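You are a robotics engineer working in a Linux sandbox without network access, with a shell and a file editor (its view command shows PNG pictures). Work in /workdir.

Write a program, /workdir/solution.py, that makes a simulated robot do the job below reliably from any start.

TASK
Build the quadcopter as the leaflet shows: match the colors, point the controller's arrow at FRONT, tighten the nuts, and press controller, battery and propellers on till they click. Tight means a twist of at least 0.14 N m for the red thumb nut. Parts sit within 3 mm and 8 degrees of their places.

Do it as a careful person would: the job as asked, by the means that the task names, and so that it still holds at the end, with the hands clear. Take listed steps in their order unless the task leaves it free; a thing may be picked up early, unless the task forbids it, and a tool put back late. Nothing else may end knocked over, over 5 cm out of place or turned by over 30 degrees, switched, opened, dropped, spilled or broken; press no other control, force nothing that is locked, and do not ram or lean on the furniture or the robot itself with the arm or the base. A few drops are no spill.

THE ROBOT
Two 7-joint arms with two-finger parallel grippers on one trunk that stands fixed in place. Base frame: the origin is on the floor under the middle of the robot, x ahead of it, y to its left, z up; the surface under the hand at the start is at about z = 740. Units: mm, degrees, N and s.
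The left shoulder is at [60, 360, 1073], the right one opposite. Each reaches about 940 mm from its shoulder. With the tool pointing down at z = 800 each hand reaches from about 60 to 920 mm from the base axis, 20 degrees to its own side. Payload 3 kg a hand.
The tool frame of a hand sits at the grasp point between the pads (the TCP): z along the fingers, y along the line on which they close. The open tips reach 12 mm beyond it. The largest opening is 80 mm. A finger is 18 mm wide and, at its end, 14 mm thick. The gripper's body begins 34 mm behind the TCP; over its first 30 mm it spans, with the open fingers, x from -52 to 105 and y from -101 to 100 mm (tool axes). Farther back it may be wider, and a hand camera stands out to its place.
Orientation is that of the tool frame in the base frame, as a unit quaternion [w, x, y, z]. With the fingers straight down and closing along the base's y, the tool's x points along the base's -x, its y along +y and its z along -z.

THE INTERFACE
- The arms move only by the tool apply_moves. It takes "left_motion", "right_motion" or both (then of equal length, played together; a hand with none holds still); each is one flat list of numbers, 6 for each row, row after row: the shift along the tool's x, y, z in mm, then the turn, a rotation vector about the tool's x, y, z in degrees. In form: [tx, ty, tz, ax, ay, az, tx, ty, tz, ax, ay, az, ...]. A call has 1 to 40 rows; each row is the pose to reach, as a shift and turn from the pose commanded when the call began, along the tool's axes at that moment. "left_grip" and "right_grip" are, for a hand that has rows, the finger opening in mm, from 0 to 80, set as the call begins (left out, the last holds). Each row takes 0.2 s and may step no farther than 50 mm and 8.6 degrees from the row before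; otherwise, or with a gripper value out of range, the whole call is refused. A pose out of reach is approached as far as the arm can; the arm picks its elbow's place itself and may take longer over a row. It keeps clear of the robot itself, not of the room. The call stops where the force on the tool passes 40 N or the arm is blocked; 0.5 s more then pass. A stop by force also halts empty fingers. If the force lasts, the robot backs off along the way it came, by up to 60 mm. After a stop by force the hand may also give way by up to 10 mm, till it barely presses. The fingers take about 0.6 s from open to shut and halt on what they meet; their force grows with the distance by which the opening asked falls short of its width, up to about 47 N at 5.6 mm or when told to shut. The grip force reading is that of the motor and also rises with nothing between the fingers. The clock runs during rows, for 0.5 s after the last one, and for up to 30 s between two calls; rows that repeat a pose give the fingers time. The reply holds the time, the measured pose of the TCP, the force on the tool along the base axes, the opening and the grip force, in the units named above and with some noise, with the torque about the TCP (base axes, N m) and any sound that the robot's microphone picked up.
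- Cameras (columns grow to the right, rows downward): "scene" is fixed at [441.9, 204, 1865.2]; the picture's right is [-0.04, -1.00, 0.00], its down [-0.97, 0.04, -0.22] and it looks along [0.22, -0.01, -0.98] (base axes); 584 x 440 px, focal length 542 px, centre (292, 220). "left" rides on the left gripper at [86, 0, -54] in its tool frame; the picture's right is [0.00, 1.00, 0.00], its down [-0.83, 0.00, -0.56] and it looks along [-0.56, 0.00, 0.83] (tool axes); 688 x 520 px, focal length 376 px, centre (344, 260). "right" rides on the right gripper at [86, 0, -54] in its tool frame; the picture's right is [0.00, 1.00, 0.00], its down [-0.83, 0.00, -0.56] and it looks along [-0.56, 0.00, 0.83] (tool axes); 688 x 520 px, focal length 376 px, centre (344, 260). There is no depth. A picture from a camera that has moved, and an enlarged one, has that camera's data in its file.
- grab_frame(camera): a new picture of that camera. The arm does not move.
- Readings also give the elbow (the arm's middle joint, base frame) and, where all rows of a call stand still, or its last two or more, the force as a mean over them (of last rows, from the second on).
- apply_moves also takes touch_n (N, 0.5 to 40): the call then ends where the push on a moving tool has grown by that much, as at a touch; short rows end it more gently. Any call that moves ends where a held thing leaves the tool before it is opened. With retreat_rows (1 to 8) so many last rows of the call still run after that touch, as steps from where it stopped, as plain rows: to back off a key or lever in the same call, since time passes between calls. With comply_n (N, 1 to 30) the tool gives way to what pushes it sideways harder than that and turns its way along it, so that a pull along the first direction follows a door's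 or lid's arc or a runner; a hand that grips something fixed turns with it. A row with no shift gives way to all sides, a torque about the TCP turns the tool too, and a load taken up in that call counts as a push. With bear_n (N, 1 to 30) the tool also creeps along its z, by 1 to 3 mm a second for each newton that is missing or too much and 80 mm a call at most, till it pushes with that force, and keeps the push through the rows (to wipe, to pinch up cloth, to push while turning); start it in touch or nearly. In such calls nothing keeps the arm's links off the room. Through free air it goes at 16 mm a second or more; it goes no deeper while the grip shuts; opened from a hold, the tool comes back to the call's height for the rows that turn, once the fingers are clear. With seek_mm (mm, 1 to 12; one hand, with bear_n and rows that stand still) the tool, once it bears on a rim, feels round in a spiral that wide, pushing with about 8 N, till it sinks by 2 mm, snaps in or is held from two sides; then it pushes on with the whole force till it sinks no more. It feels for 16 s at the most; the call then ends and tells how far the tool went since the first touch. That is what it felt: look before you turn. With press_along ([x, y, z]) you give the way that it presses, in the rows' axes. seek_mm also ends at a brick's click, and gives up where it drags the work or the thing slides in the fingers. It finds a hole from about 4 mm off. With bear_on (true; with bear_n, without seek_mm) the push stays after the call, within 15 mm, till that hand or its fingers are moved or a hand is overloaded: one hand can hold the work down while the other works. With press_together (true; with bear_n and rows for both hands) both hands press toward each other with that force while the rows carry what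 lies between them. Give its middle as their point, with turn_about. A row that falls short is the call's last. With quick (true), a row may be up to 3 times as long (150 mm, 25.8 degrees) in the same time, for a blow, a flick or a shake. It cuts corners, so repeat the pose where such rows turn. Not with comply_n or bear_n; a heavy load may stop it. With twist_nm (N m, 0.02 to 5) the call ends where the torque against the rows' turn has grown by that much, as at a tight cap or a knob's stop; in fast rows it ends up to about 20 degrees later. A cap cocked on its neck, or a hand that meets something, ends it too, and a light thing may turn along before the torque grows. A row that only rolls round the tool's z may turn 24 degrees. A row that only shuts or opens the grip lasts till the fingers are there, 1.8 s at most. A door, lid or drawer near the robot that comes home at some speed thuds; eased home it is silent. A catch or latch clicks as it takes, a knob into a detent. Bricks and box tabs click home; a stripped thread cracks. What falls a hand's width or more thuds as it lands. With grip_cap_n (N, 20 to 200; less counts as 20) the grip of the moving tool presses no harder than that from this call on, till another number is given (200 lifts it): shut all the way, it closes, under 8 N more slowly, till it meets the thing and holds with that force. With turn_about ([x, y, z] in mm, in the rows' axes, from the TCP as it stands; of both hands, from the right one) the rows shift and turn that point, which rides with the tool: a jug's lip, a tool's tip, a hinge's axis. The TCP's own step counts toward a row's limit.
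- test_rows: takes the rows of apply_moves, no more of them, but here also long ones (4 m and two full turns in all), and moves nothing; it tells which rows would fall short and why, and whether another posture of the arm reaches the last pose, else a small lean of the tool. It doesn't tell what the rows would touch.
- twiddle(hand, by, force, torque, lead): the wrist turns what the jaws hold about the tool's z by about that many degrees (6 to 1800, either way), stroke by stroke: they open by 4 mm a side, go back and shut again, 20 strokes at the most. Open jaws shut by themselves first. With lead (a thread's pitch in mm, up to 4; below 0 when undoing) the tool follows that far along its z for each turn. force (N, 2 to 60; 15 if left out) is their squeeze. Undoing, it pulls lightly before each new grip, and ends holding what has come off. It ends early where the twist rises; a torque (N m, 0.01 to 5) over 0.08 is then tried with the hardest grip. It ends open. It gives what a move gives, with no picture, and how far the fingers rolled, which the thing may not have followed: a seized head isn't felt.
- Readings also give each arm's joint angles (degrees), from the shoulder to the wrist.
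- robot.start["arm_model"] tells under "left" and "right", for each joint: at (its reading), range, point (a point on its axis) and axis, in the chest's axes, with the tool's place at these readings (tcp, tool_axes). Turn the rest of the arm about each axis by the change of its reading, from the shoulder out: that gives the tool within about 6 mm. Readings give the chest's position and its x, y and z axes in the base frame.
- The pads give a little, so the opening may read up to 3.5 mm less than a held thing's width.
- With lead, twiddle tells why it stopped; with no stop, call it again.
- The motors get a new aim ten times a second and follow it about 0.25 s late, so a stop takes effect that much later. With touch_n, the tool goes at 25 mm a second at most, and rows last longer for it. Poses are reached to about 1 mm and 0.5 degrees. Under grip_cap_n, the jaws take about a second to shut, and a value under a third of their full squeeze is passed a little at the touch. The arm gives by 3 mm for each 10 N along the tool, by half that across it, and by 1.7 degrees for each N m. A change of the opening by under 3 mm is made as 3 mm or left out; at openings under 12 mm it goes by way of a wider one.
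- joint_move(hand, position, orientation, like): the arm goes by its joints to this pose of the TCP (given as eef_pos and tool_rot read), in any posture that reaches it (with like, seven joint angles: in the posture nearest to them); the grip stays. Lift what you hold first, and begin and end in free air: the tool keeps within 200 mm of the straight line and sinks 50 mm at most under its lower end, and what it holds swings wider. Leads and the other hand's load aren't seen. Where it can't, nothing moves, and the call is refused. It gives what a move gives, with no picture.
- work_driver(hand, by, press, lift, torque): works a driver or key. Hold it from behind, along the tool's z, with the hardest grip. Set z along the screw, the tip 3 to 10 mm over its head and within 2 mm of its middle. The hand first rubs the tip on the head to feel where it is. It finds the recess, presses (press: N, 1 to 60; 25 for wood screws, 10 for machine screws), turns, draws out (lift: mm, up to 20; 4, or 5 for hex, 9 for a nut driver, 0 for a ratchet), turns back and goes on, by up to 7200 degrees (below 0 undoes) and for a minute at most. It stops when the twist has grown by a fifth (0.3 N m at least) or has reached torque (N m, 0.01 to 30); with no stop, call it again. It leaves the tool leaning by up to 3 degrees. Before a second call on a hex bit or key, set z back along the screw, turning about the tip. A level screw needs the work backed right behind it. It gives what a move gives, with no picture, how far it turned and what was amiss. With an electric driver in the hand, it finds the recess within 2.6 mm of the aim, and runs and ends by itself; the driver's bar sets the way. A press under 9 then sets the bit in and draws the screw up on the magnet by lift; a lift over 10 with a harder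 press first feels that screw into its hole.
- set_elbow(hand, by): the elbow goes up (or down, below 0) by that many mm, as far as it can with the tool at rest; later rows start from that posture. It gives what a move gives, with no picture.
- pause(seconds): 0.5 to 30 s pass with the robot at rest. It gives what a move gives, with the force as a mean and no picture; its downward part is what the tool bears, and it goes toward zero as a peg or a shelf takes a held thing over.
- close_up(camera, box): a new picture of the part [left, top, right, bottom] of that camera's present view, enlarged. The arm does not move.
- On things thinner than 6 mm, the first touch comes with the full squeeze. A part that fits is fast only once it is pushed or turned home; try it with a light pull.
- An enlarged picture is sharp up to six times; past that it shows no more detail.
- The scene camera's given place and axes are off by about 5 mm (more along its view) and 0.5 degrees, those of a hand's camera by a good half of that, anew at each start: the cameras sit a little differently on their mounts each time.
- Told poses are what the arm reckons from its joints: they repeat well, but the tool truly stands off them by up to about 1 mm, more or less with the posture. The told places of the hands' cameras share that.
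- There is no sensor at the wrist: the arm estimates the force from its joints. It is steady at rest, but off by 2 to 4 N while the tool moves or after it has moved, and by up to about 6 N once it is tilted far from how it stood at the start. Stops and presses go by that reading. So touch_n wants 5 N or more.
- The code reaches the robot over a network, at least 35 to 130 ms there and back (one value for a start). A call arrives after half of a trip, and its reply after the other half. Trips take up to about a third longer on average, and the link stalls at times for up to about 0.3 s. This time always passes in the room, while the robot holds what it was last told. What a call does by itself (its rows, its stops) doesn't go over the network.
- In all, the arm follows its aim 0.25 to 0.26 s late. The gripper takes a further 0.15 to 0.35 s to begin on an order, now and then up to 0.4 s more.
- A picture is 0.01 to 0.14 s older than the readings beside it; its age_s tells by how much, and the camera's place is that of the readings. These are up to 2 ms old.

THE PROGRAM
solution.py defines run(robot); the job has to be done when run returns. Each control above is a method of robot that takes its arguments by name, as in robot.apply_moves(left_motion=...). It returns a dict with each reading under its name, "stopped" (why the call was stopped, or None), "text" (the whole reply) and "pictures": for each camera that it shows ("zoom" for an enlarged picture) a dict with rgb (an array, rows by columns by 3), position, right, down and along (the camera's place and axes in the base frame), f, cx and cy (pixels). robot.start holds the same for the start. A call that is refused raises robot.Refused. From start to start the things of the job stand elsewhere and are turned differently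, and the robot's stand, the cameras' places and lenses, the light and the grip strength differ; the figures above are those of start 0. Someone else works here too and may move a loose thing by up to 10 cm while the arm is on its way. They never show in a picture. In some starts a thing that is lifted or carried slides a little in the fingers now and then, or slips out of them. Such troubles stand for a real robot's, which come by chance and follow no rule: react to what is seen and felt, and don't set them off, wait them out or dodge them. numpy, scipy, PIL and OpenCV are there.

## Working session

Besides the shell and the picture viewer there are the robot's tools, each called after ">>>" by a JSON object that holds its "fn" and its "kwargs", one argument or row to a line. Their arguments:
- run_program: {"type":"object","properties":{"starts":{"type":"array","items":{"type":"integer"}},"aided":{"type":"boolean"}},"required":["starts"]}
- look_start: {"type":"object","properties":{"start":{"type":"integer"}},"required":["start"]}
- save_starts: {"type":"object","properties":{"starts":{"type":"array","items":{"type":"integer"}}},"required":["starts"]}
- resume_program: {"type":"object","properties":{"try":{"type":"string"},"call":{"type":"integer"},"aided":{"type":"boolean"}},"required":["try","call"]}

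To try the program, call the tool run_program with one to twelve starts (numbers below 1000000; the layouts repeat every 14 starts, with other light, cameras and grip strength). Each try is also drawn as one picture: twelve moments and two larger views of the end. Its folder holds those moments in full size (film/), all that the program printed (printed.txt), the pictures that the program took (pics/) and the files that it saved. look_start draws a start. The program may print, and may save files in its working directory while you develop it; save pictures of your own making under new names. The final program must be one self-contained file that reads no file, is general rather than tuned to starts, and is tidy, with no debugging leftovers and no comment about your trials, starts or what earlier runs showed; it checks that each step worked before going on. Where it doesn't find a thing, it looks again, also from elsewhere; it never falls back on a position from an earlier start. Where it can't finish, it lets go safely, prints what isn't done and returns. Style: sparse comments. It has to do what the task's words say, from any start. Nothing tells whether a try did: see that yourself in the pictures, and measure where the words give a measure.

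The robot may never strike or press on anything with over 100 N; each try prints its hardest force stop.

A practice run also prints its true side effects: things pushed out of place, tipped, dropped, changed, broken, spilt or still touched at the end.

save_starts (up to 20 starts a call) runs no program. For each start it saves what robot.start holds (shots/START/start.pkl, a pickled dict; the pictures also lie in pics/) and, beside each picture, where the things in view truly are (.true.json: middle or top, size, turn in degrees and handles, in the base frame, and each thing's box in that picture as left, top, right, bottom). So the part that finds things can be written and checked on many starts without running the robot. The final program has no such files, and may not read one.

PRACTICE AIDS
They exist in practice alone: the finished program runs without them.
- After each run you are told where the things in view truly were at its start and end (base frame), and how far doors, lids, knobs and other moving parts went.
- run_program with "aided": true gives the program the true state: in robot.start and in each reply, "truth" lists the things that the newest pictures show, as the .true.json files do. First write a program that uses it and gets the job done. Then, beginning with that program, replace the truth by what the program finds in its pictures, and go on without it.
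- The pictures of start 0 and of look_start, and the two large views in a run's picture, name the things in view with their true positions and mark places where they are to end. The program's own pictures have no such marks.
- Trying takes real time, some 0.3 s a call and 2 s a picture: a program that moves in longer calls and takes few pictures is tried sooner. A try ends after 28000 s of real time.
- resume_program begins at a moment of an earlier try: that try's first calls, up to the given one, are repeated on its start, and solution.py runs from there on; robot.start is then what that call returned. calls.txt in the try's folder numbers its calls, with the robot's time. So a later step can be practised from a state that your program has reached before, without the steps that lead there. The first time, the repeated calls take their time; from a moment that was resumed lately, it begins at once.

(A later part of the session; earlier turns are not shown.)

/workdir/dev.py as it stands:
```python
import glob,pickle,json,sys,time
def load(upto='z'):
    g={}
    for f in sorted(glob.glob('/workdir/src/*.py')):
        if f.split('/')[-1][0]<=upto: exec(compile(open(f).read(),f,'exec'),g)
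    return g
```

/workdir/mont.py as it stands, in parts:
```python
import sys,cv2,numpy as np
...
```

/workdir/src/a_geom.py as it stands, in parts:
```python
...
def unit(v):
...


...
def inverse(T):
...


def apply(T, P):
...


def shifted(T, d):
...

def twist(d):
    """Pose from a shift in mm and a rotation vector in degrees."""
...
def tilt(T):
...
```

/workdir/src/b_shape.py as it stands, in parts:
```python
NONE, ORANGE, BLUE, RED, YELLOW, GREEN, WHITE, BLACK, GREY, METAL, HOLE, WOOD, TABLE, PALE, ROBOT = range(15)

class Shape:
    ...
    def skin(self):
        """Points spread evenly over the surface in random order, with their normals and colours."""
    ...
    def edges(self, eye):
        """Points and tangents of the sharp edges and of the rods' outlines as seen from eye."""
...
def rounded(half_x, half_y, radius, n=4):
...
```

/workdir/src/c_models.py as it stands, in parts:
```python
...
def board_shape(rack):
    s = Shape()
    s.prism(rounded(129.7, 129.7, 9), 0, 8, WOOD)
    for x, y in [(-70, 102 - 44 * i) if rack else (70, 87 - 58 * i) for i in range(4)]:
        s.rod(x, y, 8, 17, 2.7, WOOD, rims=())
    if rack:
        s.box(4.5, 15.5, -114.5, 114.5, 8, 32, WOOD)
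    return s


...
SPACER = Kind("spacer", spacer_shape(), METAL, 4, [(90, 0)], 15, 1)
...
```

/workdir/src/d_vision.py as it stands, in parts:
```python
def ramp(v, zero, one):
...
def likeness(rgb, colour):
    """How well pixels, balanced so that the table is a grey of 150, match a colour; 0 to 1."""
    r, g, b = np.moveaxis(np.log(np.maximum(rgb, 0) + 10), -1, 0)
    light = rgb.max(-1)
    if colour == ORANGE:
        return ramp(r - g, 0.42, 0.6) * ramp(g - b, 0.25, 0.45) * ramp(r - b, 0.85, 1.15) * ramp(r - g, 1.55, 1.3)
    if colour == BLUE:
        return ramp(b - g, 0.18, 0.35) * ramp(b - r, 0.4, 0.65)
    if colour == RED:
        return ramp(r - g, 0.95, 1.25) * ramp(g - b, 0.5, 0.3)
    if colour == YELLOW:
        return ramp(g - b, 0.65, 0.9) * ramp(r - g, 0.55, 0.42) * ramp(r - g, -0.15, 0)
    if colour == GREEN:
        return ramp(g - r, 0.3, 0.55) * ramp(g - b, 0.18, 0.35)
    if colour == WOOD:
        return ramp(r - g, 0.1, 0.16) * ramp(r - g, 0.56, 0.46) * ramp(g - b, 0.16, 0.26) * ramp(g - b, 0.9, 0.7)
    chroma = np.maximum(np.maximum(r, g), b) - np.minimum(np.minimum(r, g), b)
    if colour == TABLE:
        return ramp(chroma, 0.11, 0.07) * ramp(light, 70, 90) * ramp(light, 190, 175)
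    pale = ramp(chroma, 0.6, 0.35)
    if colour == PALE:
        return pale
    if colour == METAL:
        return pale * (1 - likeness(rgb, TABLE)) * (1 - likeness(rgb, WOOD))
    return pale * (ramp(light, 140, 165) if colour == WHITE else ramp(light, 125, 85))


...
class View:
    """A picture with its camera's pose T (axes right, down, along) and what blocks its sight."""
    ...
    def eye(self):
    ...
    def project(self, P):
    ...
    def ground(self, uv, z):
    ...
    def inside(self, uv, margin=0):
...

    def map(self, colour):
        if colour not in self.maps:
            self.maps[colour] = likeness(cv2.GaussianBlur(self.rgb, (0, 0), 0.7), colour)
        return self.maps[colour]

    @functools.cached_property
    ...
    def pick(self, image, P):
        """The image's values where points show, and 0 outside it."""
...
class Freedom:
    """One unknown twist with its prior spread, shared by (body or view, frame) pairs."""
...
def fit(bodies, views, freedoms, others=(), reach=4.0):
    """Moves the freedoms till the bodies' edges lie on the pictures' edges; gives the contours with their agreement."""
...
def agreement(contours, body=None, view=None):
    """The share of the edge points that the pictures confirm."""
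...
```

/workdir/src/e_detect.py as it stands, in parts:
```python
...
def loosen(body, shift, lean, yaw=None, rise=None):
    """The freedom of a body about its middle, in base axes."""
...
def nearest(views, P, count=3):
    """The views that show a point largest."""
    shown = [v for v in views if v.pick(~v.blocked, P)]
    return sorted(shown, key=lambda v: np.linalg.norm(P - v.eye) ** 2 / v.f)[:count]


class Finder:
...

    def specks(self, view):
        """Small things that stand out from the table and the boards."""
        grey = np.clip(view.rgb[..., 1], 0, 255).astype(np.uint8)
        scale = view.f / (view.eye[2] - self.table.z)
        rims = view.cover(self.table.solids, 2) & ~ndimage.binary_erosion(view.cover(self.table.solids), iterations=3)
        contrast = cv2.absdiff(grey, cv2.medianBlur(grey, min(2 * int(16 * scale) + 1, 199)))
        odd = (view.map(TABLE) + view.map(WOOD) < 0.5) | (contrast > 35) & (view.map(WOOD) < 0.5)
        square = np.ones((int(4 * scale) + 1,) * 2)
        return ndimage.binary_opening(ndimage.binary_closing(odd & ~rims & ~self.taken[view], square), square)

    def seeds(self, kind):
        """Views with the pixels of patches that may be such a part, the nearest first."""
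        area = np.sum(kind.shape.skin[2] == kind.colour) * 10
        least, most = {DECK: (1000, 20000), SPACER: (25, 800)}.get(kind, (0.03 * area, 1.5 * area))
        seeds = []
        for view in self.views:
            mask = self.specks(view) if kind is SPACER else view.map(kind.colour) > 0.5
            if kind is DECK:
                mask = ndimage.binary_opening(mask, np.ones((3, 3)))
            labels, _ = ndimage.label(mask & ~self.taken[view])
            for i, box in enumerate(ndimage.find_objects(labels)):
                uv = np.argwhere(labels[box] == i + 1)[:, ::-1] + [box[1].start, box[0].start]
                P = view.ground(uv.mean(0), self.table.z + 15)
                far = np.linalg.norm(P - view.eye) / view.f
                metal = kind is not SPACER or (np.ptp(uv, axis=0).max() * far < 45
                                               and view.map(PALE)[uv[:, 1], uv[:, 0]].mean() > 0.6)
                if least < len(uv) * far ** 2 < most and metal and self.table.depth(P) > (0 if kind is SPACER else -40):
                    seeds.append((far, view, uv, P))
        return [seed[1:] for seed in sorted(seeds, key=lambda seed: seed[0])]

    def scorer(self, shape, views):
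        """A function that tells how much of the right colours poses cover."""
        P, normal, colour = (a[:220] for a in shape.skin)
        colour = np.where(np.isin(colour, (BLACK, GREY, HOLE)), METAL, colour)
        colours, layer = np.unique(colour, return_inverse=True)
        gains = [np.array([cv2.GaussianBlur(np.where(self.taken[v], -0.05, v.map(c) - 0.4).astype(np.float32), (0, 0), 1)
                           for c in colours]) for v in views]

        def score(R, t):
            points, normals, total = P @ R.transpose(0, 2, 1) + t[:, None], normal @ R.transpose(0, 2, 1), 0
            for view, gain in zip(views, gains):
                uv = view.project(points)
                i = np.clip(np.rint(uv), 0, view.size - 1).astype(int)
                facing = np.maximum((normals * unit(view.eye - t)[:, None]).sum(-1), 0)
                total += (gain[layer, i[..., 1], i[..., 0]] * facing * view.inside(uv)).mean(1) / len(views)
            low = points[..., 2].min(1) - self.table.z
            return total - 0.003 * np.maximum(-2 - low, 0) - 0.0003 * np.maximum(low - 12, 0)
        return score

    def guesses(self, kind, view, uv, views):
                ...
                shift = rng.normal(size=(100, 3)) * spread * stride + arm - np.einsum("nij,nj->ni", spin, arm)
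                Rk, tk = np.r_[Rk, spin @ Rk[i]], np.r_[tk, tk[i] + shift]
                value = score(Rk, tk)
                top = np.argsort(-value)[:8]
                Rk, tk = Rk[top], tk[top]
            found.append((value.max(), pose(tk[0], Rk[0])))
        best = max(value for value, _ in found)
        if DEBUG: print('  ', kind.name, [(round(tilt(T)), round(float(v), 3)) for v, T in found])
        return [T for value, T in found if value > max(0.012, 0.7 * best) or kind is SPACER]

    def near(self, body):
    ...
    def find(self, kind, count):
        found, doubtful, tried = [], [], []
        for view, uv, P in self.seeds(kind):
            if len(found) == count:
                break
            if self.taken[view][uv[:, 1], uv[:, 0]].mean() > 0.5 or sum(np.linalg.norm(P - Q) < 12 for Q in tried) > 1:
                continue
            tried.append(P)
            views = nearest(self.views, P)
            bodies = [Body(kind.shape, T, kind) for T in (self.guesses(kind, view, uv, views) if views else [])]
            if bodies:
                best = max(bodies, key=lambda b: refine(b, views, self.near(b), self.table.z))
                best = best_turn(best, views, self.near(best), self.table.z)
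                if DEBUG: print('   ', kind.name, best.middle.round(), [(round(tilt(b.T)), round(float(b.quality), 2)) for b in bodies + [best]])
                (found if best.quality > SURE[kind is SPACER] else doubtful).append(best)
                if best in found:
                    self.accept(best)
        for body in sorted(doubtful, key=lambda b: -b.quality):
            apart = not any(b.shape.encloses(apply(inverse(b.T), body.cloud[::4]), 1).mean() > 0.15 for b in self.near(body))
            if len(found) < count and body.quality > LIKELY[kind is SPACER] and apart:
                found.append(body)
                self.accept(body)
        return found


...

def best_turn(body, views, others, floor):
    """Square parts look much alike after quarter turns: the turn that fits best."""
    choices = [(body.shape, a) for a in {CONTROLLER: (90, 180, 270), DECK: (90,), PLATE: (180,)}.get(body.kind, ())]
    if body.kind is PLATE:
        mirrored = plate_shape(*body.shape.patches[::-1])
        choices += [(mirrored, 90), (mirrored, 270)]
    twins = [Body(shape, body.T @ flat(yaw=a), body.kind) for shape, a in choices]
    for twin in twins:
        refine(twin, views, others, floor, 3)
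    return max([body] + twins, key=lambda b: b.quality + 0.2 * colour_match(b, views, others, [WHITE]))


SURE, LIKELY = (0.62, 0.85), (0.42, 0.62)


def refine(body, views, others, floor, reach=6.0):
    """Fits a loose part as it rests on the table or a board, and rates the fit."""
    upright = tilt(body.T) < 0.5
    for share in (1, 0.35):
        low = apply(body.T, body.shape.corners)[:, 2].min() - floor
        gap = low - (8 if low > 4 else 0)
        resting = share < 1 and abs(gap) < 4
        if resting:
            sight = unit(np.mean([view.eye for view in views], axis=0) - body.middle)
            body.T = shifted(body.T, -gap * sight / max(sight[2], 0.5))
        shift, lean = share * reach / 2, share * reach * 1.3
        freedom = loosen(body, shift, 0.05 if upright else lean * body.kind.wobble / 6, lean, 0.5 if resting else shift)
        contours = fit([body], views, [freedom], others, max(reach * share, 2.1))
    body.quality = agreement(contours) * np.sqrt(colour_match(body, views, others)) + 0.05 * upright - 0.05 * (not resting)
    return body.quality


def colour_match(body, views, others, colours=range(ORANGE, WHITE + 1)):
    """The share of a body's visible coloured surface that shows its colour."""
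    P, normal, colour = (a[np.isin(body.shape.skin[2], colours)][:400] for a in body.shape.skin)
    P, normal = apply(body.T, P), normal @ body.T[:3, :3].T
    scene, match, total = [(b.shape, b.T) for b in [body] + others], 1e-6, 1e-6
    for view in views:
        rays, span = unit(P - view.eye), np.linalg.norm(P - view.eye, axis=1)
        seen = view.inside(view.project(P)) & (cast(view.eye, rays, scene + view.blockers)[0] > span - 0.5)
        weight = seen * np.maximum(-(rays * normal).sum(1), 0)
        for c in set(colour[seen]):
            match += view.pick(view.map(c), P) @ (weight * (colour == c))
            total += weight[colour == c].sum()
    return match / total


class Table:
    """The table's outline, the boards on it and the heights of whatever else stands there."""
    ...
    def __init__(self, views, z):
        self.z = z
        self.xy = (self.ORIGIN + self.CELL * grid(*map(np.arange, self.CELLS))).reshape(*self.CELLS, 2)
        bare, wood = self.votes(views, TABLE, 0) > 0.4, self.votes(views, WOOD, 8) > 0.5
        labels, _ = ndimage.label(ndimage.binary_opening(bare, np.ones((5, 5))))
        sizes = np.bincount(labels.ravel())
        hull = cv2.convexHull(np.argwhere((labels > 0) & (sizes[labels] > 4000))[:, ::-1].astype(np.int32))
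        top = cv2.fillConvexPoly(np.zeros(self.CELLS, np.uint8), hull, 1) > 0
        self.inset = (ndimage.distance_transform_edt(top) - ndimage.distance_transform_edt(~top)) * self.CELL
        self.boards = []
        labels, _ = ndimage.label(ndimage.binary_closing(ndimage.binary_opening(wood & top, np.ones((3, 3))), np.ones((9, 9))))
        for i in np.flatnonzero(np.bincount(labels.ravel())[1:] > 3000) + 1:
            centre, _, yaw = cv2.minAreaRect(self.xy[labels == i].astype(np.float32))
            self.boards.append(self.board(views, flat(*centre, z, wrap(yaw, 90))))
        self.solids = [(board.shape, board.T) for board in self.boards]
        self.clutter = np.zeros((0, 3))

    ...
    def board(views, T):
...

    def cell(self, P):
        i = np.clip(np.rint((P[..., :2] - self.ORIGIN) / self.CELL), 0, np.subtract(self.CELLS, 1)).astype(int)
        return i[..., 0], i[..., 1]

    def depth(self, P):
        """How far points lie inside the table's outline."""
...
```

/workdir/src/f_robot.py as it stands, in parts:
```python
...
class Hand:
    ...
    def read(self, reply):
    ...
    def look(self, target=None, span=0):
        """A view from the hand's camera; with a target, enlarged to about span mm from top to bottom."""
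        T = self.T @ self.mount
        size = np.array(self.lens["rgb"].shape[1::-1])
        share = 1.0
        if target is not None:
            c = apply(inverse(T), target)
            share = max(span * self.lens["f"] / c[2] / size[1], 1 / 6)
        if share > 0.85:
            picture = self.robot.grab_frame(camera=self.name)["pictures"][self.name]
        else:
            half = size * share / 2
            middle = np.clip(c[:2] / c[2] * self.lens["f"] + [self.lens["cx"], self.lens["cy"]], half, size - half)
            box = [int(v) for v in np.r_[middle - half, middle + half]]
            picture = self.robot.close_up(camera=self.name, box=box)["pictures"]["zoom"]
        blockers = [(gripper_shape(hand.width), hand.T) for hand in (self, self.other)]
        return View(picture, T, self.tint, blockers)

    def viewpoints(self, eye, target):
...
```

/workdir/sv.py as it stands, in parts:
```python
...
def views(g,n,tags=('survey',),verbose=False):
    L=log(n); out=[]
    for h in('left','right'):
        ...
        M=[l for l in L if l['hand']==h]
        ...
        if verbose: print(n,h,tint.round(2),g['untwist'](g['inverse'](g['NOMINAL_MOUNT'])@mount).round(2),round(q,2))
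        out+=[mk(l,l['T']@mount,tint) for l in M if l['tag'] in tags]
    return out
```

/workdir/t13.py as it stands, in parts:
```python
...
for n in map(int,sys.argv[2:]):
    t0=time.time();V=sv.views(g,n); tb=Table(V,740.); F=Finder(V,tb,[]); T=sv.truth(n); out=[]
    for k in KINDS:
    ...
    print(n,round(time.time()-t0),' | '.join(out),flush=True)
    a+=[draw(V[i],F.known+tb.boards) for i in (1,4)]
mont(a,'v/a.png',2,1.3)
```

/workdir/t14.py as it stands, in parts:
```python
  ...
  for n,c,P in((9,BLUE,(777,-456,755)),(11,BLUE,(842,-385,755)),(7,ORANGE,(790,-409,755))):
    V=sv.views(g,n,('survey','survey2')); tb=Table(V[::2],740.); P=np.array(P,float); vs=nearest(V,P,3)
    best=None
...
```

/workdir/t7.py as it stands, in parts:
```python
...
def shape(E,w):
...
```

View /workdir/v/a.png

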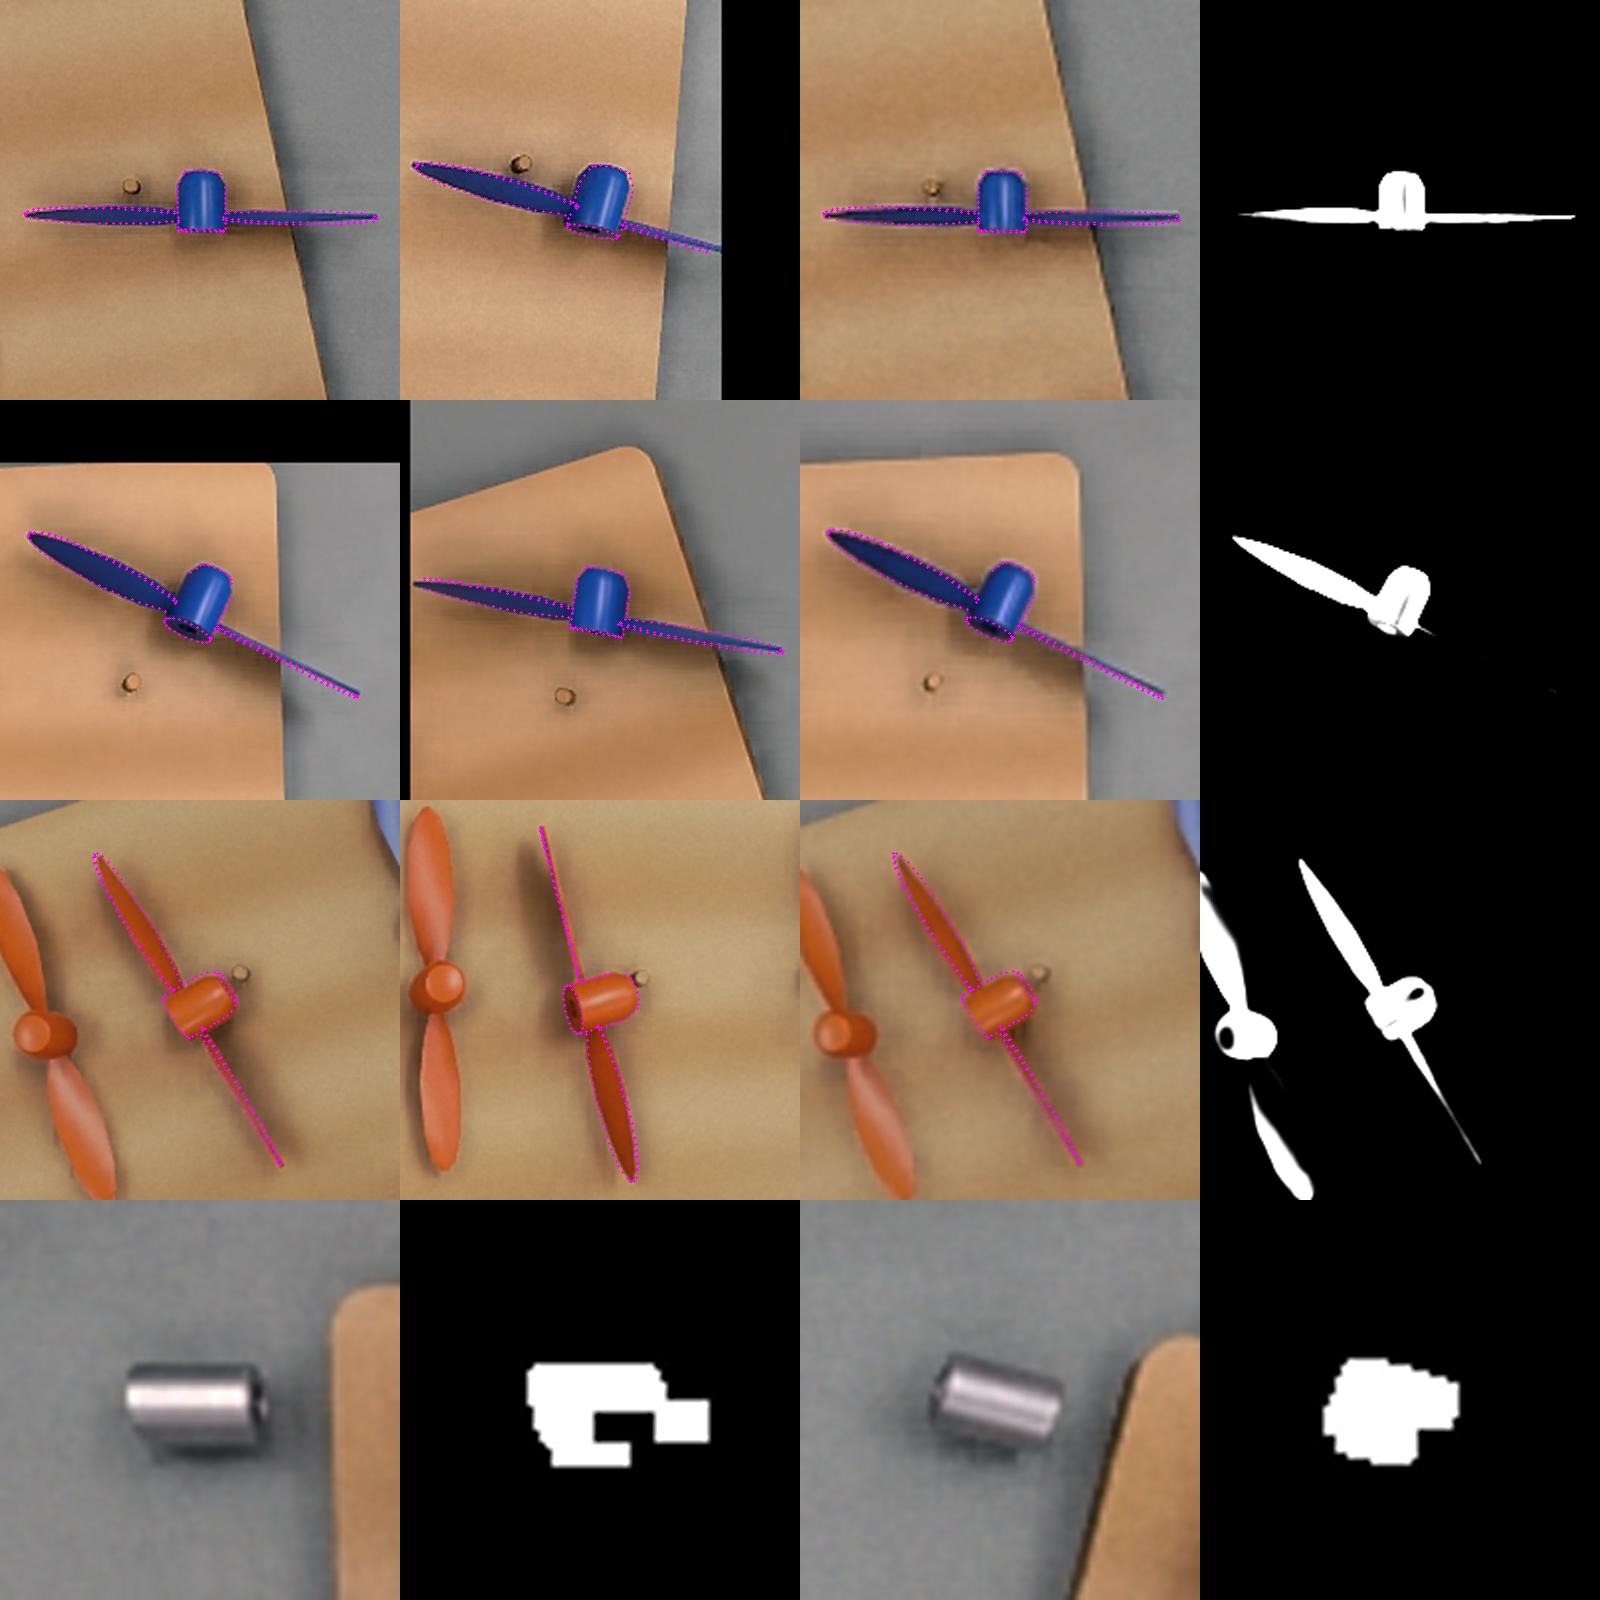

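```bash
cd /workdir && python3 - <<'E'
s=open('src/d_vision.py').read()
s=s.replace('''    if colour == PALE:
        return pale
    if colour == METAL:
        return pale * (1 - likeness(rgb, TABLE)) * (1 - likeness(rgb, WOOD))
    return pale * (ramp(light, 140, 165) if colour == WHITE else ramp(light, 125, 85))
''','''    return pale * {WHITE: ramp(light, 140, 165), BLACK: ramp(light, 125, 85)}.get(colour, 1)
''')
s=s.replace('''    def map(self, colour):
        if colour not in self.maps:
            self.maps[colour] = likeness(cv2.GaussianBlur(self.rgb, (0, 0), 0.7), colour)
        return self.maps[colour]
''','''    def square(self, mm):
        """A kernel about that wide on the table."""
        far = (self.eye[2] - 750) / max(-self.T[2, 2], 0.3)
        return np.ones((2 * int(mm / 2 * self.f / far + 0.5) + 1,) * 2, np.uint8)

    def map(self, colour):
        """Likeness of each pixel to a colour. Metal mirrors its surroundings: any colourless oddity counts for it."""
        if colour not in self.maps and colour == METAL:
            grey = np.clip(self.rgb[..., 1], 0, 255).astype(np.uint8)
            contrast = cv2.absdiff(grey, cv2.medianBlur(grey, min(len(self.square(34)), 199)))
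            odd = np.maximum(1 - self.map(TABLE), ramp(contrast.astype(np.float32), 22, 38))
            self.maps[METAL] = cv2.morphologyEx(odd * self.map(GREY) * (1 - self.map(WOOD)), cv2.MORPH_CLOSE, self.square(3))
        elif colour not in self.maps:
            self.maps[colour] = likeness(cv2.GaussianBlur(self.rgb, (0, 0), 0.7), colour)
        return self.maps[colour]
''')
open('src/d_vision.py','w').write(s)
s=open('src/b_shape.py').read()
s=s.replace("WOOD, TABLE, PALE, ROBOT = range(15)","WOOD, TABLE, ROBOT = range(14)")
open('src/b_shape.py','w').write(s)
s=open('src/e_detect.py').read()
old=s[s.index("    def specks(self"):s.index("    def scorer(")]
s=s.replace(old,'''    def seeds(self, kind):
        """Views with the pixels of patches that may be such a part, the nearest first."""
        area = np.sum(kind.shape.skin[2] == kind.colour) * 10
        least, most = {DECK: (1000, 20000), SPACER: (40, 800)}.get(kind, (0.04 * area, 1.5 * area))
        seeds = []
        for view in self.views:
            mask = (view.map(kind.colour) > 0.5) & ~self.taken[view]
            if kind.colour == METAL:
                mask = cv2.morphologyEx(mask.astype(np.uint8), cv2.MORPH_OPEN, view.square(4.5))
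            labels, _ = ndimage.label(mask)
            for i, box in enumerate(ndimage.find_objects(labels)):
                uv = np.argwhere(labels[box] == i + 1)[:, ::-1] + [box[1].start, box[0].start]
                P = view.ground(uv.mean(0), self.table.z + 15)
                far = np.linalg.norm(P - view.eye) / view.f
                compact = np.ptp(uv, axis=0).max() * far < 2 * np.ptp(kind.shape.corners, axis=0).max()
                if least < len(uv) * far ** 2 < most and compact and self.table.depth(P) > (0 if kind is SPACER else -40):
                    seeds.append((far * (2 - view.inside(uv, 3).all()), view, uv, P))
        return [seed[1:] for seed in sorted(seeds, key=lambda seed: seed[0])]

''')
s=s.replace('''        gains = [np.array([cv2.GaussianBlur(np.where(self.taken[v], -0.05, v.map(c) - 0.4).astype(np.float32), (0, 0), 1)
                           for c in colours]) for v in views]
''','''        gains = [np.array([self.gain(view, c) for c in colours]) for view in views]
''')
s=s.replace('''    def scorer(''','''    def gain(self, view, colour):
        like = view.map(colour) if colour == METAL else cv2.dilate(view.map(colour), view.square(1.5))
        return cv2.GaussianBlur(np.where(self.taken[view], -0.05, like - 0.4).astype(np.float32), (0, 0), 1)

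    def scorer(''')
s=s.replace("max(0.012, 0.7 * best) or kind is SPACER]","max(0.015, 0.6 * best)]")
s=s.replace('''    body.quality = agreement(contours) * np.sqrt(colour_match(body, views, others)) + 0.05 * upright - 0.05 * (not resting)
''','''    match = colour_match(body, views, others, [METAL] if body.kind is SPACER else range(ORANGE, BLACK))
    body.quality = agreement(contours) * np.sqrt(match) + 0.05 * upright - 0.05 * (not resting)
''').replace("colours=range(ORANGE, WHITE + 1)):","colours):")
s=s.replace('''    shown = [v for v in views if v.pick(~v.blocked, P)]
    return sorted(shown, key=lambda v: np.linalg.norm(P - v.eye) ** 2 / v.f)[:count]
''','''    shown = [v for v in views if v.pick(~v.blocked, P)]
    shown.sort(key=lambda v: np.linalg.norm(P - v.eye) ** 2 / v.f * (3 - 2 * v.inside(v.project(P), 40)))
    return [v for i, v in enumerate(shown) if all(np.linalg.norm(v.eye - w.eye) > 10 for w in shown[:i])][:count]
''').replace('The views that show a point largest.','Views from different places that show a point largest.')
s=s.replace("SURE, LIKELY = (0.62, 0.85), (0.42, 0.62)","SURE, LIKELY = (0.62, 0.72), (0.42, 0.55)")
s=s.replace("        self.solids = [(board.shape, board.T) for board in self.boards]\n","")
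open('src/e_detect.py','w').write(s)
s=open('t13.py').read()
s=s.replace("V=sv.views(g,n); tb=Table(V,740.)","V=sv.views(g,n,('survey','survey2')); tb=Table(V[::2],740.)").replace("for i in (1,4)]","for i in (2,8)]")
open('t13.py','w').write(s)
E
python3 t13.py 1 9 | grep -E "^(    spacer|    blue prop|9 )" | cut -c1-350 | tail -40
```

```text
    blue propeller [ 786. -453.  751.] [(165, 0.15), (87, 0.34), (0, 0.2), (92, 0.43), (71, 0.11), (92, 0.43)]
    blue propeller [ 810. -254.  755.] [(0, 0.83), (180, 0.72), (0, 0.83)]
    blue propeller [ 788. -449.  750.] [(87, 0.32), (0, 0.2), (89, 0.46), (169, 0.12), (81, 0.27), (89, 0.46)]
    blue propeller [ 777. -452.  758.] [(0, 0.27), (85, 0.34), (88, 0.44), (160, 0.18), (93, 0.38), (88, 0.44)]
    spacer [ 768. -474.  750.] [(0, 0.39), (0, 0.39)]
    spacer [685. 286. 758.] [(0, 0.98), (0, 0.98)]
    spacer [716.  11. 747.] [(95, 0.59), (0, 0.45), (94, 0.53), (93, 0.56), (92, 0.54), (95, 0.59)]
    spacer [660. 355. 758.] [(0, 0.94), (0, 0.94)]
    spacer [788. 428. 743.] [(0, 0.6), (0, 0.6)]
    spacer [ 775. -217.  735.] [(92, 0.35), (93, 0.23), (92, 0.35)]
    spacer [ 659. -209.  735.] [(91, 0.42), (89, 0.26), (89, 0.33), (92, 0.28), (91, 0.42)]
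    spacer [787. 429. 750.] [(0, 0.9), (0, 0.9)]
    spacer [871. 427. 758.] [(0, 0.38), (0, 0.38)]
    spacer [872. 443. 750.] [(0, 0.49), (0, 0.49)]
    spacer [872. 438. 747.] [(0, 0.48), (92, 0.64), (94, 0.7), (94, 0.36), (94, 0.7)]
    spacer [ 858. -221.  736.] [(91, 0.31), (92, 0.28), (91, 0.29), (91, 0.31)]
    spacer [585. 611. 746.] [(92, 0.32), (93, 0.3), (93, 0.29), (92, 0.34), (91, 0.35), (91, 0.35)]
    spacer [ 576. -640.  746.] [(90, 0.43), (93, 0.33), (91, 0.34), (90, 0.23), (90, 0.43)]
    spacer [ 769. -476.  750.] [(0, 0.46), (0, 0.46)]
    spacer [ 769. -478.  754.] [(0, 0.19), (91, 0.37), (91, 0.37)]
    spacer [730.  11. 755.] [(96, 0.46), (0, 0.53), (94, 0.55), (94, 0.51), (96, 0.52), (92, 0.43), (94, 0.55)]
    spacer [ 788. -202.  754.] [(90, 0.29), (92, 0.26), (90, 0.17), (90, 0.29)]
    spacer [ 848. -469.  747.] [(0, 0.22), (93, 0.33), (93, 0.33)]
    spacer [648. 415. 750.] [(0, 0.42), (0, 0.42)]
    spacer [ 676. -211.  734.] [(91, 0.37), (91, 0.32), (92, 0.47), (92, 0.47)]
    spacer [ 791. -201.  755.] [(91, 0.23), (91, 0.21), (88, 0.32), (93, 0.23), (88, 0.32)]
    spacer [868. 426. 747.] [(89, 0.25), (89, 0.25)]
    spacer [ 621. -205.  741.] [(91, 0.29), (93, 0.3), (93, 0.3)]
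    spacer [871. 441. 750.] [(0, 0.55), (0, 0.55)]
    spacer [872. 438. 747.] [(0, 0.42), (91, 0.72), (95, 0.37), (90, 0.71), (91, 0.72)]
9 46 plate 0.70/2/0 | blue arm 0.77/1/0 0.73/1/0 | orange a 0.66/2/-0 0.73/1/-1 | controll 0.75/?0 | battery 0.96/?0 | nut 0.88/2/0 0.81/2/0 0.74/?0 0.85/1/0 | blue pro 0.83/2/0 0.46/?89 | orange p 0.76/2/0 0.79/2/0 | deck 0.94/1/0 | spacer 0.98/1/0 0.94/2/0 0.90/1/0 0.72/4/1
```

```bash
cd /workdir && export OMP_NUM_THREADS=1 OPENBLAS_NUM_THREADS=1; (python3 t13.py 0 0 1 2 3 4 5 6 > o1.txt &  python3 t13.py 0 7 8 10 11 12 13 > o2.txt; wait); cat o1.txt o2.txt | sed 's/blue /b/g;s/orange /o/g;s/controll/c/;s/battery/bat/;s/0\././g'
```

```text
0 33 plate .74/1/0 | barm .78/2/0 .72/2/0 | oa .79/2/2 .74/1/0 | c .93/?0 | bat .76/?0 | nut .72/1/0 .68/?0 .62/1/0 .57/1/0 | bpro .83/?0 .66/1/0 | op .88/1/0 .72/1/0 | deck .72/1/0 | spacer .98/1/0 .84/1/0 .77/1/0 .98/1/0
1 42 plate .70/4/0 | barm .81/2/0 .76/2/0 | oa .69/2/-0 .58/3/0 | c .73/?0 | bat .91/?0 | nut .67/1/0 .69/1/0 .76/?0 .68/1/0 | bpro .85/2/0 .87/?0 | op .80/2/0 .80/1/0 | deck .65/7/0 | spacer .82/9/0 .91/2/0 .90/9/0 .99/2/0
2 33 plate .82/0/0 | barm .76/1/0 .74/1/0 | oa .71/1/0 .77/1/1 | c .86/?0 | bat .94/?0 | nut .68/1/0 .71/1/0 .79/?0 .79/1/0 | bpro .91/?0 .90/1/0 | op .89/2/0 .88/1/0 | deck .87/0/0 | spacer .97/1/0 .94/1/0 .96/1/0 .94/1/0
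3 49 plate .86/1/0 | barm .78/2/0 .75/2/0 | oa .65/1/-0 .55/1/0 | c .89/?0 | bat .82/?0 | nut .77/1/0 .83/1/0 .83/1/0 .87/?0 | bpro .89/?0 .68/1/0 | op .71/2/0 .72/2/0 | deck .83/2/0 | spacer .82/2/0 .92/2/0 .91/9/0 .89/2/0
4 48 plate .88/2/0 | barm .78/3/2 .74/5/0 | oa .68/2/0 .63/2/-0 | c .88/?0 | bat .95/?0 | nut .76/1/0 .74/2/0 .76/2/0 .76/?0 | bpro .86/?0 .83/2/0 | op .76/2/0 .73/3/0 | deck .88/2/0 | spacer .94/2/0 .95/2/0 .95/1/0 .71/1/0
5 65 plate .72/2/0 | barm .73/1/0 .69/1/0 | oa .59/2/1 .44/1/1 | c .63/?0 | bat .88/?0 | nut .64/2/0 .64/1/0 .64/2/0 .62/?0 | bpro .72/3/0 .81/?0 | op .67/2/0 .66/2/0 | deck .81/2/0 | spacer .85/1/0 .81/1/0 .91/1/0 .70/1/0
6 46 plate .80/2/0 | barm .78/0/-1 .66/1/0 | oa .71/1/0 .47/3/-3 | c .77/?0 | bat .97/?0 | nut .74/1/0 .73/1/0 .74/?0 .66/1/0 | bpro .69/2/0 .83/?0 | op .72/2/0 .68/2/0 | deck .83/2/0 | spacer .86/1/0 .83/1/0 .81/8/0 .96/1/0
7 56 plate .74/2/0 | barm .73/1/0 .49/?96 | oa .67/1/0 .53/2/1 | c .63/?0 | bat .88/?0 | nut .77/0/0 .77/1/0 .75/?0 .80/2/0 | bpro .80/?0 .74/2/0 | op .71/1/-0 .59/1/0 | deck .87/1/0 | spacer .79/2/0 .87/2/0 .79/1/0 .77/1/0
8 41 plate .74/1/0 | barm .75/1/0 .68/1/2 | oa .69/2/1 .60/1/0 | c .83/?0 | bat 1.00/?0 | nut .70/2/0 .77/?0 .81/1/0 .60/2/0 | bpro .90/1/0 .85/?0 | op .82/1/0 .81/1/0 | deck .84/1/0 | spacer .94/1/0 .97/1/0 1.00/1/0 .97/1/0
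10 59 plate .80/2/0 | barm .74/2/0 .59/1/1 | oa .68/2/-0 .58/1/1 | c .76/?0 | bat .89/?0 | nut .80/1/0 .82/?0 .81/1/0 .82/0/0 | bpro .88/2/0 .87/?0 | op .71/2/0 .68/2/0 | deck .87/1/0 | spacer 1.00/1/0 .89/1/0 .81/0/0 .86/2/0
11 53 plate .81/2/0 | barm .75/1/0 .68/2/-0 | oa .76/1/6 .59/1/1 | c .88/?0 | bat .95/?3 | nut .86/0/0 .87/1/0 .81/1/0 .87/?0 | bpro .88/2/0 .59/?88 | op .83/1/0 .76/1/0 | deck .88/2/0 | spacer .93/1/0 .93/1/0 .89/0/0 .92/0/0
12 36 plate .91/2/0 | barm .80/1/0 .78/1/0 | oa .77/2/0 .65/3/-1 | c .86/?0 | bat .88/?0 | nut .86/1/0 .84/1/0 .84/1/0 .85/?0 | bpro .92/?0 .75/1/0 | op .79/1/0 .83/1/0 | deck .86/1/0 | spacer .84/1/0 .95/1/0 .84/1/0 .90/1/0
13 46 plate .77/2/0 | barm .84/1/0 .75/1/0 | oa .74/1/-0 .62/1/-0 | c .86/?0 | bat .88/?0 | nut .84/1/0 .82/1/0 .91/?0 .57/9/0 | bpro .90/?0 .81/2/0 | op .86/3/0 .85/2/0 | deck .87/2/0 | spacer .97/1/0 .96/1/0 .97/1/0 .93/1/0
```

```bash
cd /workdir && cat > t15.py <<'E'
import dev,sv,time,sys,pickle
g=dev.load();globals().update(g)
for n in map(int,sys.argv[1:]):
    t0=time.time();V=sv.views(g,n,('survey','start')); L=[l for h in('left','right') for l in sv.log(n) if l['hand']==h and l['tag'] in('survey','start')]
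    tb=Table([v for v,l in zip(V,L) if l['tag']=='survey'],740.)
    fr=[Freedom([.3,.3,.3,.3,.3,.3],[(v,l['T']) for v,l in zip(V,L) if l['hand']==h]) for h in('left','right')]
    fr+=[loosen(b,2,0.02,0.5,0.1) for b in tb.boards]+[Freedom([0,0,3,0,0,0],[(b,np.eye(4)) for b in tb.boards])]
    a=[]
    for reach in(5,2,2):
        C=fit(tb.boards,V,fr,reach=reach); a.append(round(agreement(C),2))
    print(n,*a,'z',[round(float(b.T[2,3]),1) for b in tb.boards],fr[0].total.round(2),fr[1].total.round(2),[round(float(agreement(C,view=v)),1) for v in V],round(time.time()-t0))
E
python3 t15.py 0 1 2 3 4 5 6 7 8 9 10 11 12 13
```

```text
0 0.89 0.89 0.89 z [739.3, 739.1] [-0.1  -0.17 -0.11 -0.08  0.2   0.  ] [-0.05 -0.07 -0.11  0.09 -0.04  0.26] [0.9, 0.9, 0.9, 0.9, 0.8, 0.8, 0.9, 0.9] 2
1 0.88 0.88 0.88 z [738.6, 738.6] [-0.04  0.47 -0.13 -0.08  0.27 -0.24] [-0.02 -0.03  0.15 -0.04  0.02  0.17] [0.9, 0.9, 0.9, 0.9, 0.8, 1.0, 0.9, 0.8] 2
2 0.88 0.88 0.88 z [739.1, 739.1] [ 0.16 -0.15  0.12  0.08 -0.06  0.09] [ 0.07  0.31 -0.17 -0.07 -0.15 -0.06] [0.9, 0.8, 0.9, 0.9, 0.8, 0.9, 0.9, 0.9] 2
3 0.93 0.93 0.93 z [738.7, 738.7] [ 0.   -0.11 -0.18  0.17  0.01  0.21] [ 0.08 -0.14  0.01  0.   -0.    0.1 ] [0.9, 0.9, 0.9, 1.0, 1.0, 0.8, 1.0, 0.9] 2
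4 0.92 0.92 0.92 z [738.3, 738.6] [ 0.21  0.28 -0.07  0.07 -0.28 -0.06] [-0.19 -0.04  0.03 -0.13 -0.24  0.01] [1.0, 0.9, 1.0, 0.9, 0.8, 0.7, 1.0, 0.9] 2
5 0.9 0.89 0.89 z [738.7, 738.6] [ 0.32 -0.36 -0.01  0.14  0.12 -0.25] [ 0.32  0.03 -0.06  0.05 -0.21  0.26] [0.8, 0.9, 0.9, 0.9, 0.9, 1.0, 1.0, 0.8] 2
6 0.91 0.91 0.91 z [738.5, 738.8] [ 0.11  0.06 -0.15 -0.14 -0.02 -0.11] [ 0.09 -0.22  0.33 -0.02 -0.07 -0.12] [0.9, 0.8, 0.9, 0.9, 1.0, 0.9, 1.0, 1.0] 2
7 0.93 0.93 0.93 z [738.7, 739.0] [ 0.15 -0.17 -0.08 -0.12  0.05 -0.15] [-0.12 -0.35 -0.    0.12  0.    0.15] [0.8, 1.0, 1.0, 1.0, 0.8, 1.0, 1.0, 0.9] 2
8 0.91 0.91 0.91 z [739.4, 739.1] [ 0.16  0.18 -0.1   0.01  0.02 -0.02] [ 0.11 -0.18  0.1  -0.06  0.   -0.08] [0.9, 0.7, 0.9, 0.9, 0.9, 0.9, 1.0, 1.0] 2
9 0.91 0.91 0.91 z [739.0, 739.6] [ 0.08 -0.13 -0.07 -0.19  0.03 -0.13] [ 0.1   0.05 -0.14  0.09 -0.1   0.16] [0.9, 0.9, 0.9, 0.9, 1.0, 1.0, 1.0, 0.9] 2
10 0.89 0.89 0.89 z [739.3, 740.1] [-0.12  0.29  0.08  0.01 -0.04 -0.07] [ 0.26 -0.42 -0.07 -0.06 -0.01  0.08] [0.9, 0.9, 0.9, 0.9, 0.9, 0.9, 0.9, 0.7] 2
11 0.86 0.85 0.84 z [738.7, 739.7] [-0.32  0.34 -0.07  0.02 -0.08 -0.05] [-0.12 -0.51  0.09 -0.01 -0.03  0.01] [0.6, 0.7, 0.9, 0.9, 0.9, 0.8, 1.0, 0.9] 2
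12 0.87 0.87 0.87 z [739.2, 739.3] [ 0.22  0.42 -0.11 -0.03 -0.04 -0.08] [-0.05  0.03  0.36 -0.02 -0.02  0.  ] [0.9, 0.8, 0.9, 0.9, 0.8, 0.8, 0.9, 0.8] 2
13 0.93 0.93 0.93 z [738.8, 739.1] [-0.11  0.15  0.11 -0.04 -0.12  0.01] [-0.06  0.04 -0.25  0.02  0.05  0.24] [0.9, 0.9, 1.0, 1.0, 0.9, 0.9, 1.0, 0.9] 2
```

```bash
cd /workdir && python3 - <<'E'
s=open('src/c_models.py').read()
s=s.replace("rounded(129.7, 129.7, 9)","rounded(129.4, 129.4, 9)")
open('src/c_models.py','w').write(s)
s=open('src/e_detect.py').read()
old=s[s.index("def refine("):s.index("def colour_match(")]
s=s.replace(old,'''def refine(body, views, others, table, reach=6.0):
    """Fits a loose part as it rests on the table or a board, and rates the fit."""
    upright, resting = tilt(body.T) < 0.5, False
    places = [view.T for view in views]
    for share in (1, 0.35):
        shift, lean = share * reach / 2, share * reach * 1.3
        if share < 1:
            gap = table.gap(body)
            sight = unit(np.mean([view.eye for view in views], axis=0) - body.middle)
            resting = abs(gap) < 5 + 5 * upright
            body.T = shifted(body.T, -gap * resting * sight / max(sight[2], 0.5))
        freedoms = [loosen(body, shift, 0.05 if upright else lean * body.kind.wobble / 6, lean, 0.4 if resting else shift)]
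        freedoms += [Freedom([0.5, 0.5, 0, 0, 0, 0], [(view, view.T)]) for view in views[1:] if share < 1]
        contours = fit([body], views, freedoms, others, max(reach * share, 2.1))
    match = colour_match(body, views, others, [METAL] if body.kind is SPACER else range(ORANGE, BLACK))
    for view, T in zip(views, places):
        view.T = T
    body.quality = agreement(contours) * np.sqrt(match) + 0.05 * upright - 0.05 * (not resting)
    return body.quality


''')
s=s.replace("self.table.z))","self.table))").replace("self.near(best), self.table.z)","self.near(best), self.table)")
s=s.replace("def best_turn(body, views, others, floor)","def best_turn(body, views, others, table)").replace("refine(twin, views, others, floor, 3)","refine(twin, views, others, table, 3)")
s=s.replace('''    def cell(self, P):''','''    def calibrate(self, views):
        """Finds the table's height and the cameras' small turns on their mounts from the boards' edges."""
        hands = {view.hand: Freedom([0.3] * 6, [(v, v.tool) for v in views if v.hand is view.hand]) for view in views}
        level = Freedom([0, 0, 3, 0, 0, 0], [(board, np.eye(4)) for board in self.boards])
        for reach in (5, 2) * bool(self.boards):
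            fit(self.boards, views, [level, *hands.values()] + [loosen(b, 2, 0.02, 0.5, 0.1) for b in self.boards], reach=reach)
            self.z = np.mean([board.T[2, 3] for board in self.boards])
        for hand, freedom in hands.items():
            hand.mount = twist(freedom.total) @ hand.mount

    def floor(self, P, grow=0.0):
        """The height of the table or the board under points."""
        height = np.full(P.shape[:-1], self.z)
        for board in self.boards:
            height[np.abs(apply(inverse(board.T), P)[..., :2]).max(-1) < 129.4 + grow] = self.z + 8
        return height

    def gap(self, body):
        """How far a body floats over the table and the boards."""
        P = body.cloud
        return min((P[:, 2] - self.floor(P, -2)).min(), (P[:, 2] - self.floor(P, 2)).min(), key=abs)

    def cell(self, P):''')
open('src/e_detect.py','w').write(s)
s=open('src/f_robot.py').read()
s=s.replace('''        return View(picture, T, self.tint, blockers)
''','''        view = View(picture, T, self.tint, blockers)
        view.hand, view.tool = self, self.T
        return view
''')
open('src/f_robot.py','w').write(s)
s=open('sv.py').read()
s=s.replace("        out+=[mk(l,l['T']@mount,tint) for l in M if l['tag'] in tags]","""        H=type('H',(),{})(); H.mount=mount
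        for l in M:
            if l['tag'] in tags:
                v=mk(l,l['T']@mount,tint); v.hand,v.tool,v.tag=H,l['T'],l['tag']; out.append(v)""")
s+='''
def setup(g,n):
    V=views(g,n,('survey','survey2','start')); tb=g['Table']([v for v in V if v.tag=='survey'],740.)
    tb.calibrate([v for v in V if v.tag!='survey2'])
    for v in V: v.T=v.tool@v.hand.mount
    return [v for v in V if v.tag!='start'],tb
'''
open('sv.py','w').write(s)
s=open('t13.py').read()
s=s.replace("V=sv.views(g,n,('survey','survey2')); tb=Table(V[::2],740.)","V,tb=sv.setup(g,n)")
open('t13.py','w').write(s)
E
export OMP_NUM_THREADS=1 OPENBLAS_NUM_THREADS=1; python3 -m cProfile -s tottime t13.py 0 7 | cut -c1-260| head -28
```

```text
7 53 plate 0.87/1/0 | blue arm 0.75/1/0 0.73/1/0 | orange a 0.69/0/0 0.71/1/1 | controll 0.83/?0 | battery 0.93/?0 | nut 0.75/1/0 0.84/1/0 0.81/?0 0.83/1/0 | blue pro 0.79/?0 0.76/2/0 | orange p 0.78/1/-1 0.60/1/0 | deck 0.91/1/0 | spacer 0.93/1/0 0.92/1/0 0.9
         23522340 function calls (23422955 primitive calls) in 54.243 seconds

   Ordered by: internal time

   ncalls  tottime  percall  cumtime  percall filename:lineno(function)
   643229   11.599    0.000   11.599    0.000 {method 'reduce' of 'numpy.ufunc' objects}
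    21726    7.781    0.000   13.379    0.001 b_shape.py:104(cast)
     1041    5.077    0.005    6.955    0.007 d_vision.py:199(search)
    28950    4.620    0.000    4.636    0.000 d_vision.py:59(project)
     3522    3.553    0.001   16.075    0.005 e_detect.py:81(score)
     6837    1.797    0.000   21.573    0.003 d_vision.py:119(__init__)
   158697    1.765    0.000    1.826    0.000 _methods.py:98(_clip)
    32855    1.221    0.000    1.751    0.000 d_vision.py:167(match)
    20582    1.134    0.000    3.947    0.000 d_vision.py:71(inside)
   885719    0.841    0.000    2.813    0.000 numeric.py:680(flatnonzero)
      700    0.821    0.001   32.412    0.046 d_vision.py:218(fit)
    66097    0.637    0.000    0.851    0.000 _index_tricks_impl.py:344(__getitem__)
    65361    0.586    0.000    0.586    0.000 {method 'astype' of 'numpy.ndarray' objects}
     6837    0.517    0.000    1.309    0.000 b_shape.py:87(edges)
   885719    0.480    0.000    0.867    0.000 fromnumeric.py:1904(ravel)
     6595    0.420    0.000    0.420    0.000 {remap}
       90    0.398    0.004   17.572    0.195 e_detect.py:92(guesses)
  1055629    0.396    0.000    2.849    0.000 fromnumeric.py:51(_wrapfunc)
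     9117    0.396    0.000    2.513    0.000 d_vision.py:5(likeness)
   102136    0.346    0.000    0.893    0.000 _linalg.py:2623(norm)
   101520    0.346    0.000    0.681    0.000 a_geom.py:33(inverse)
   124678    0.329    0.000    0.358    0.000 a_geom.py:37(apply)
```

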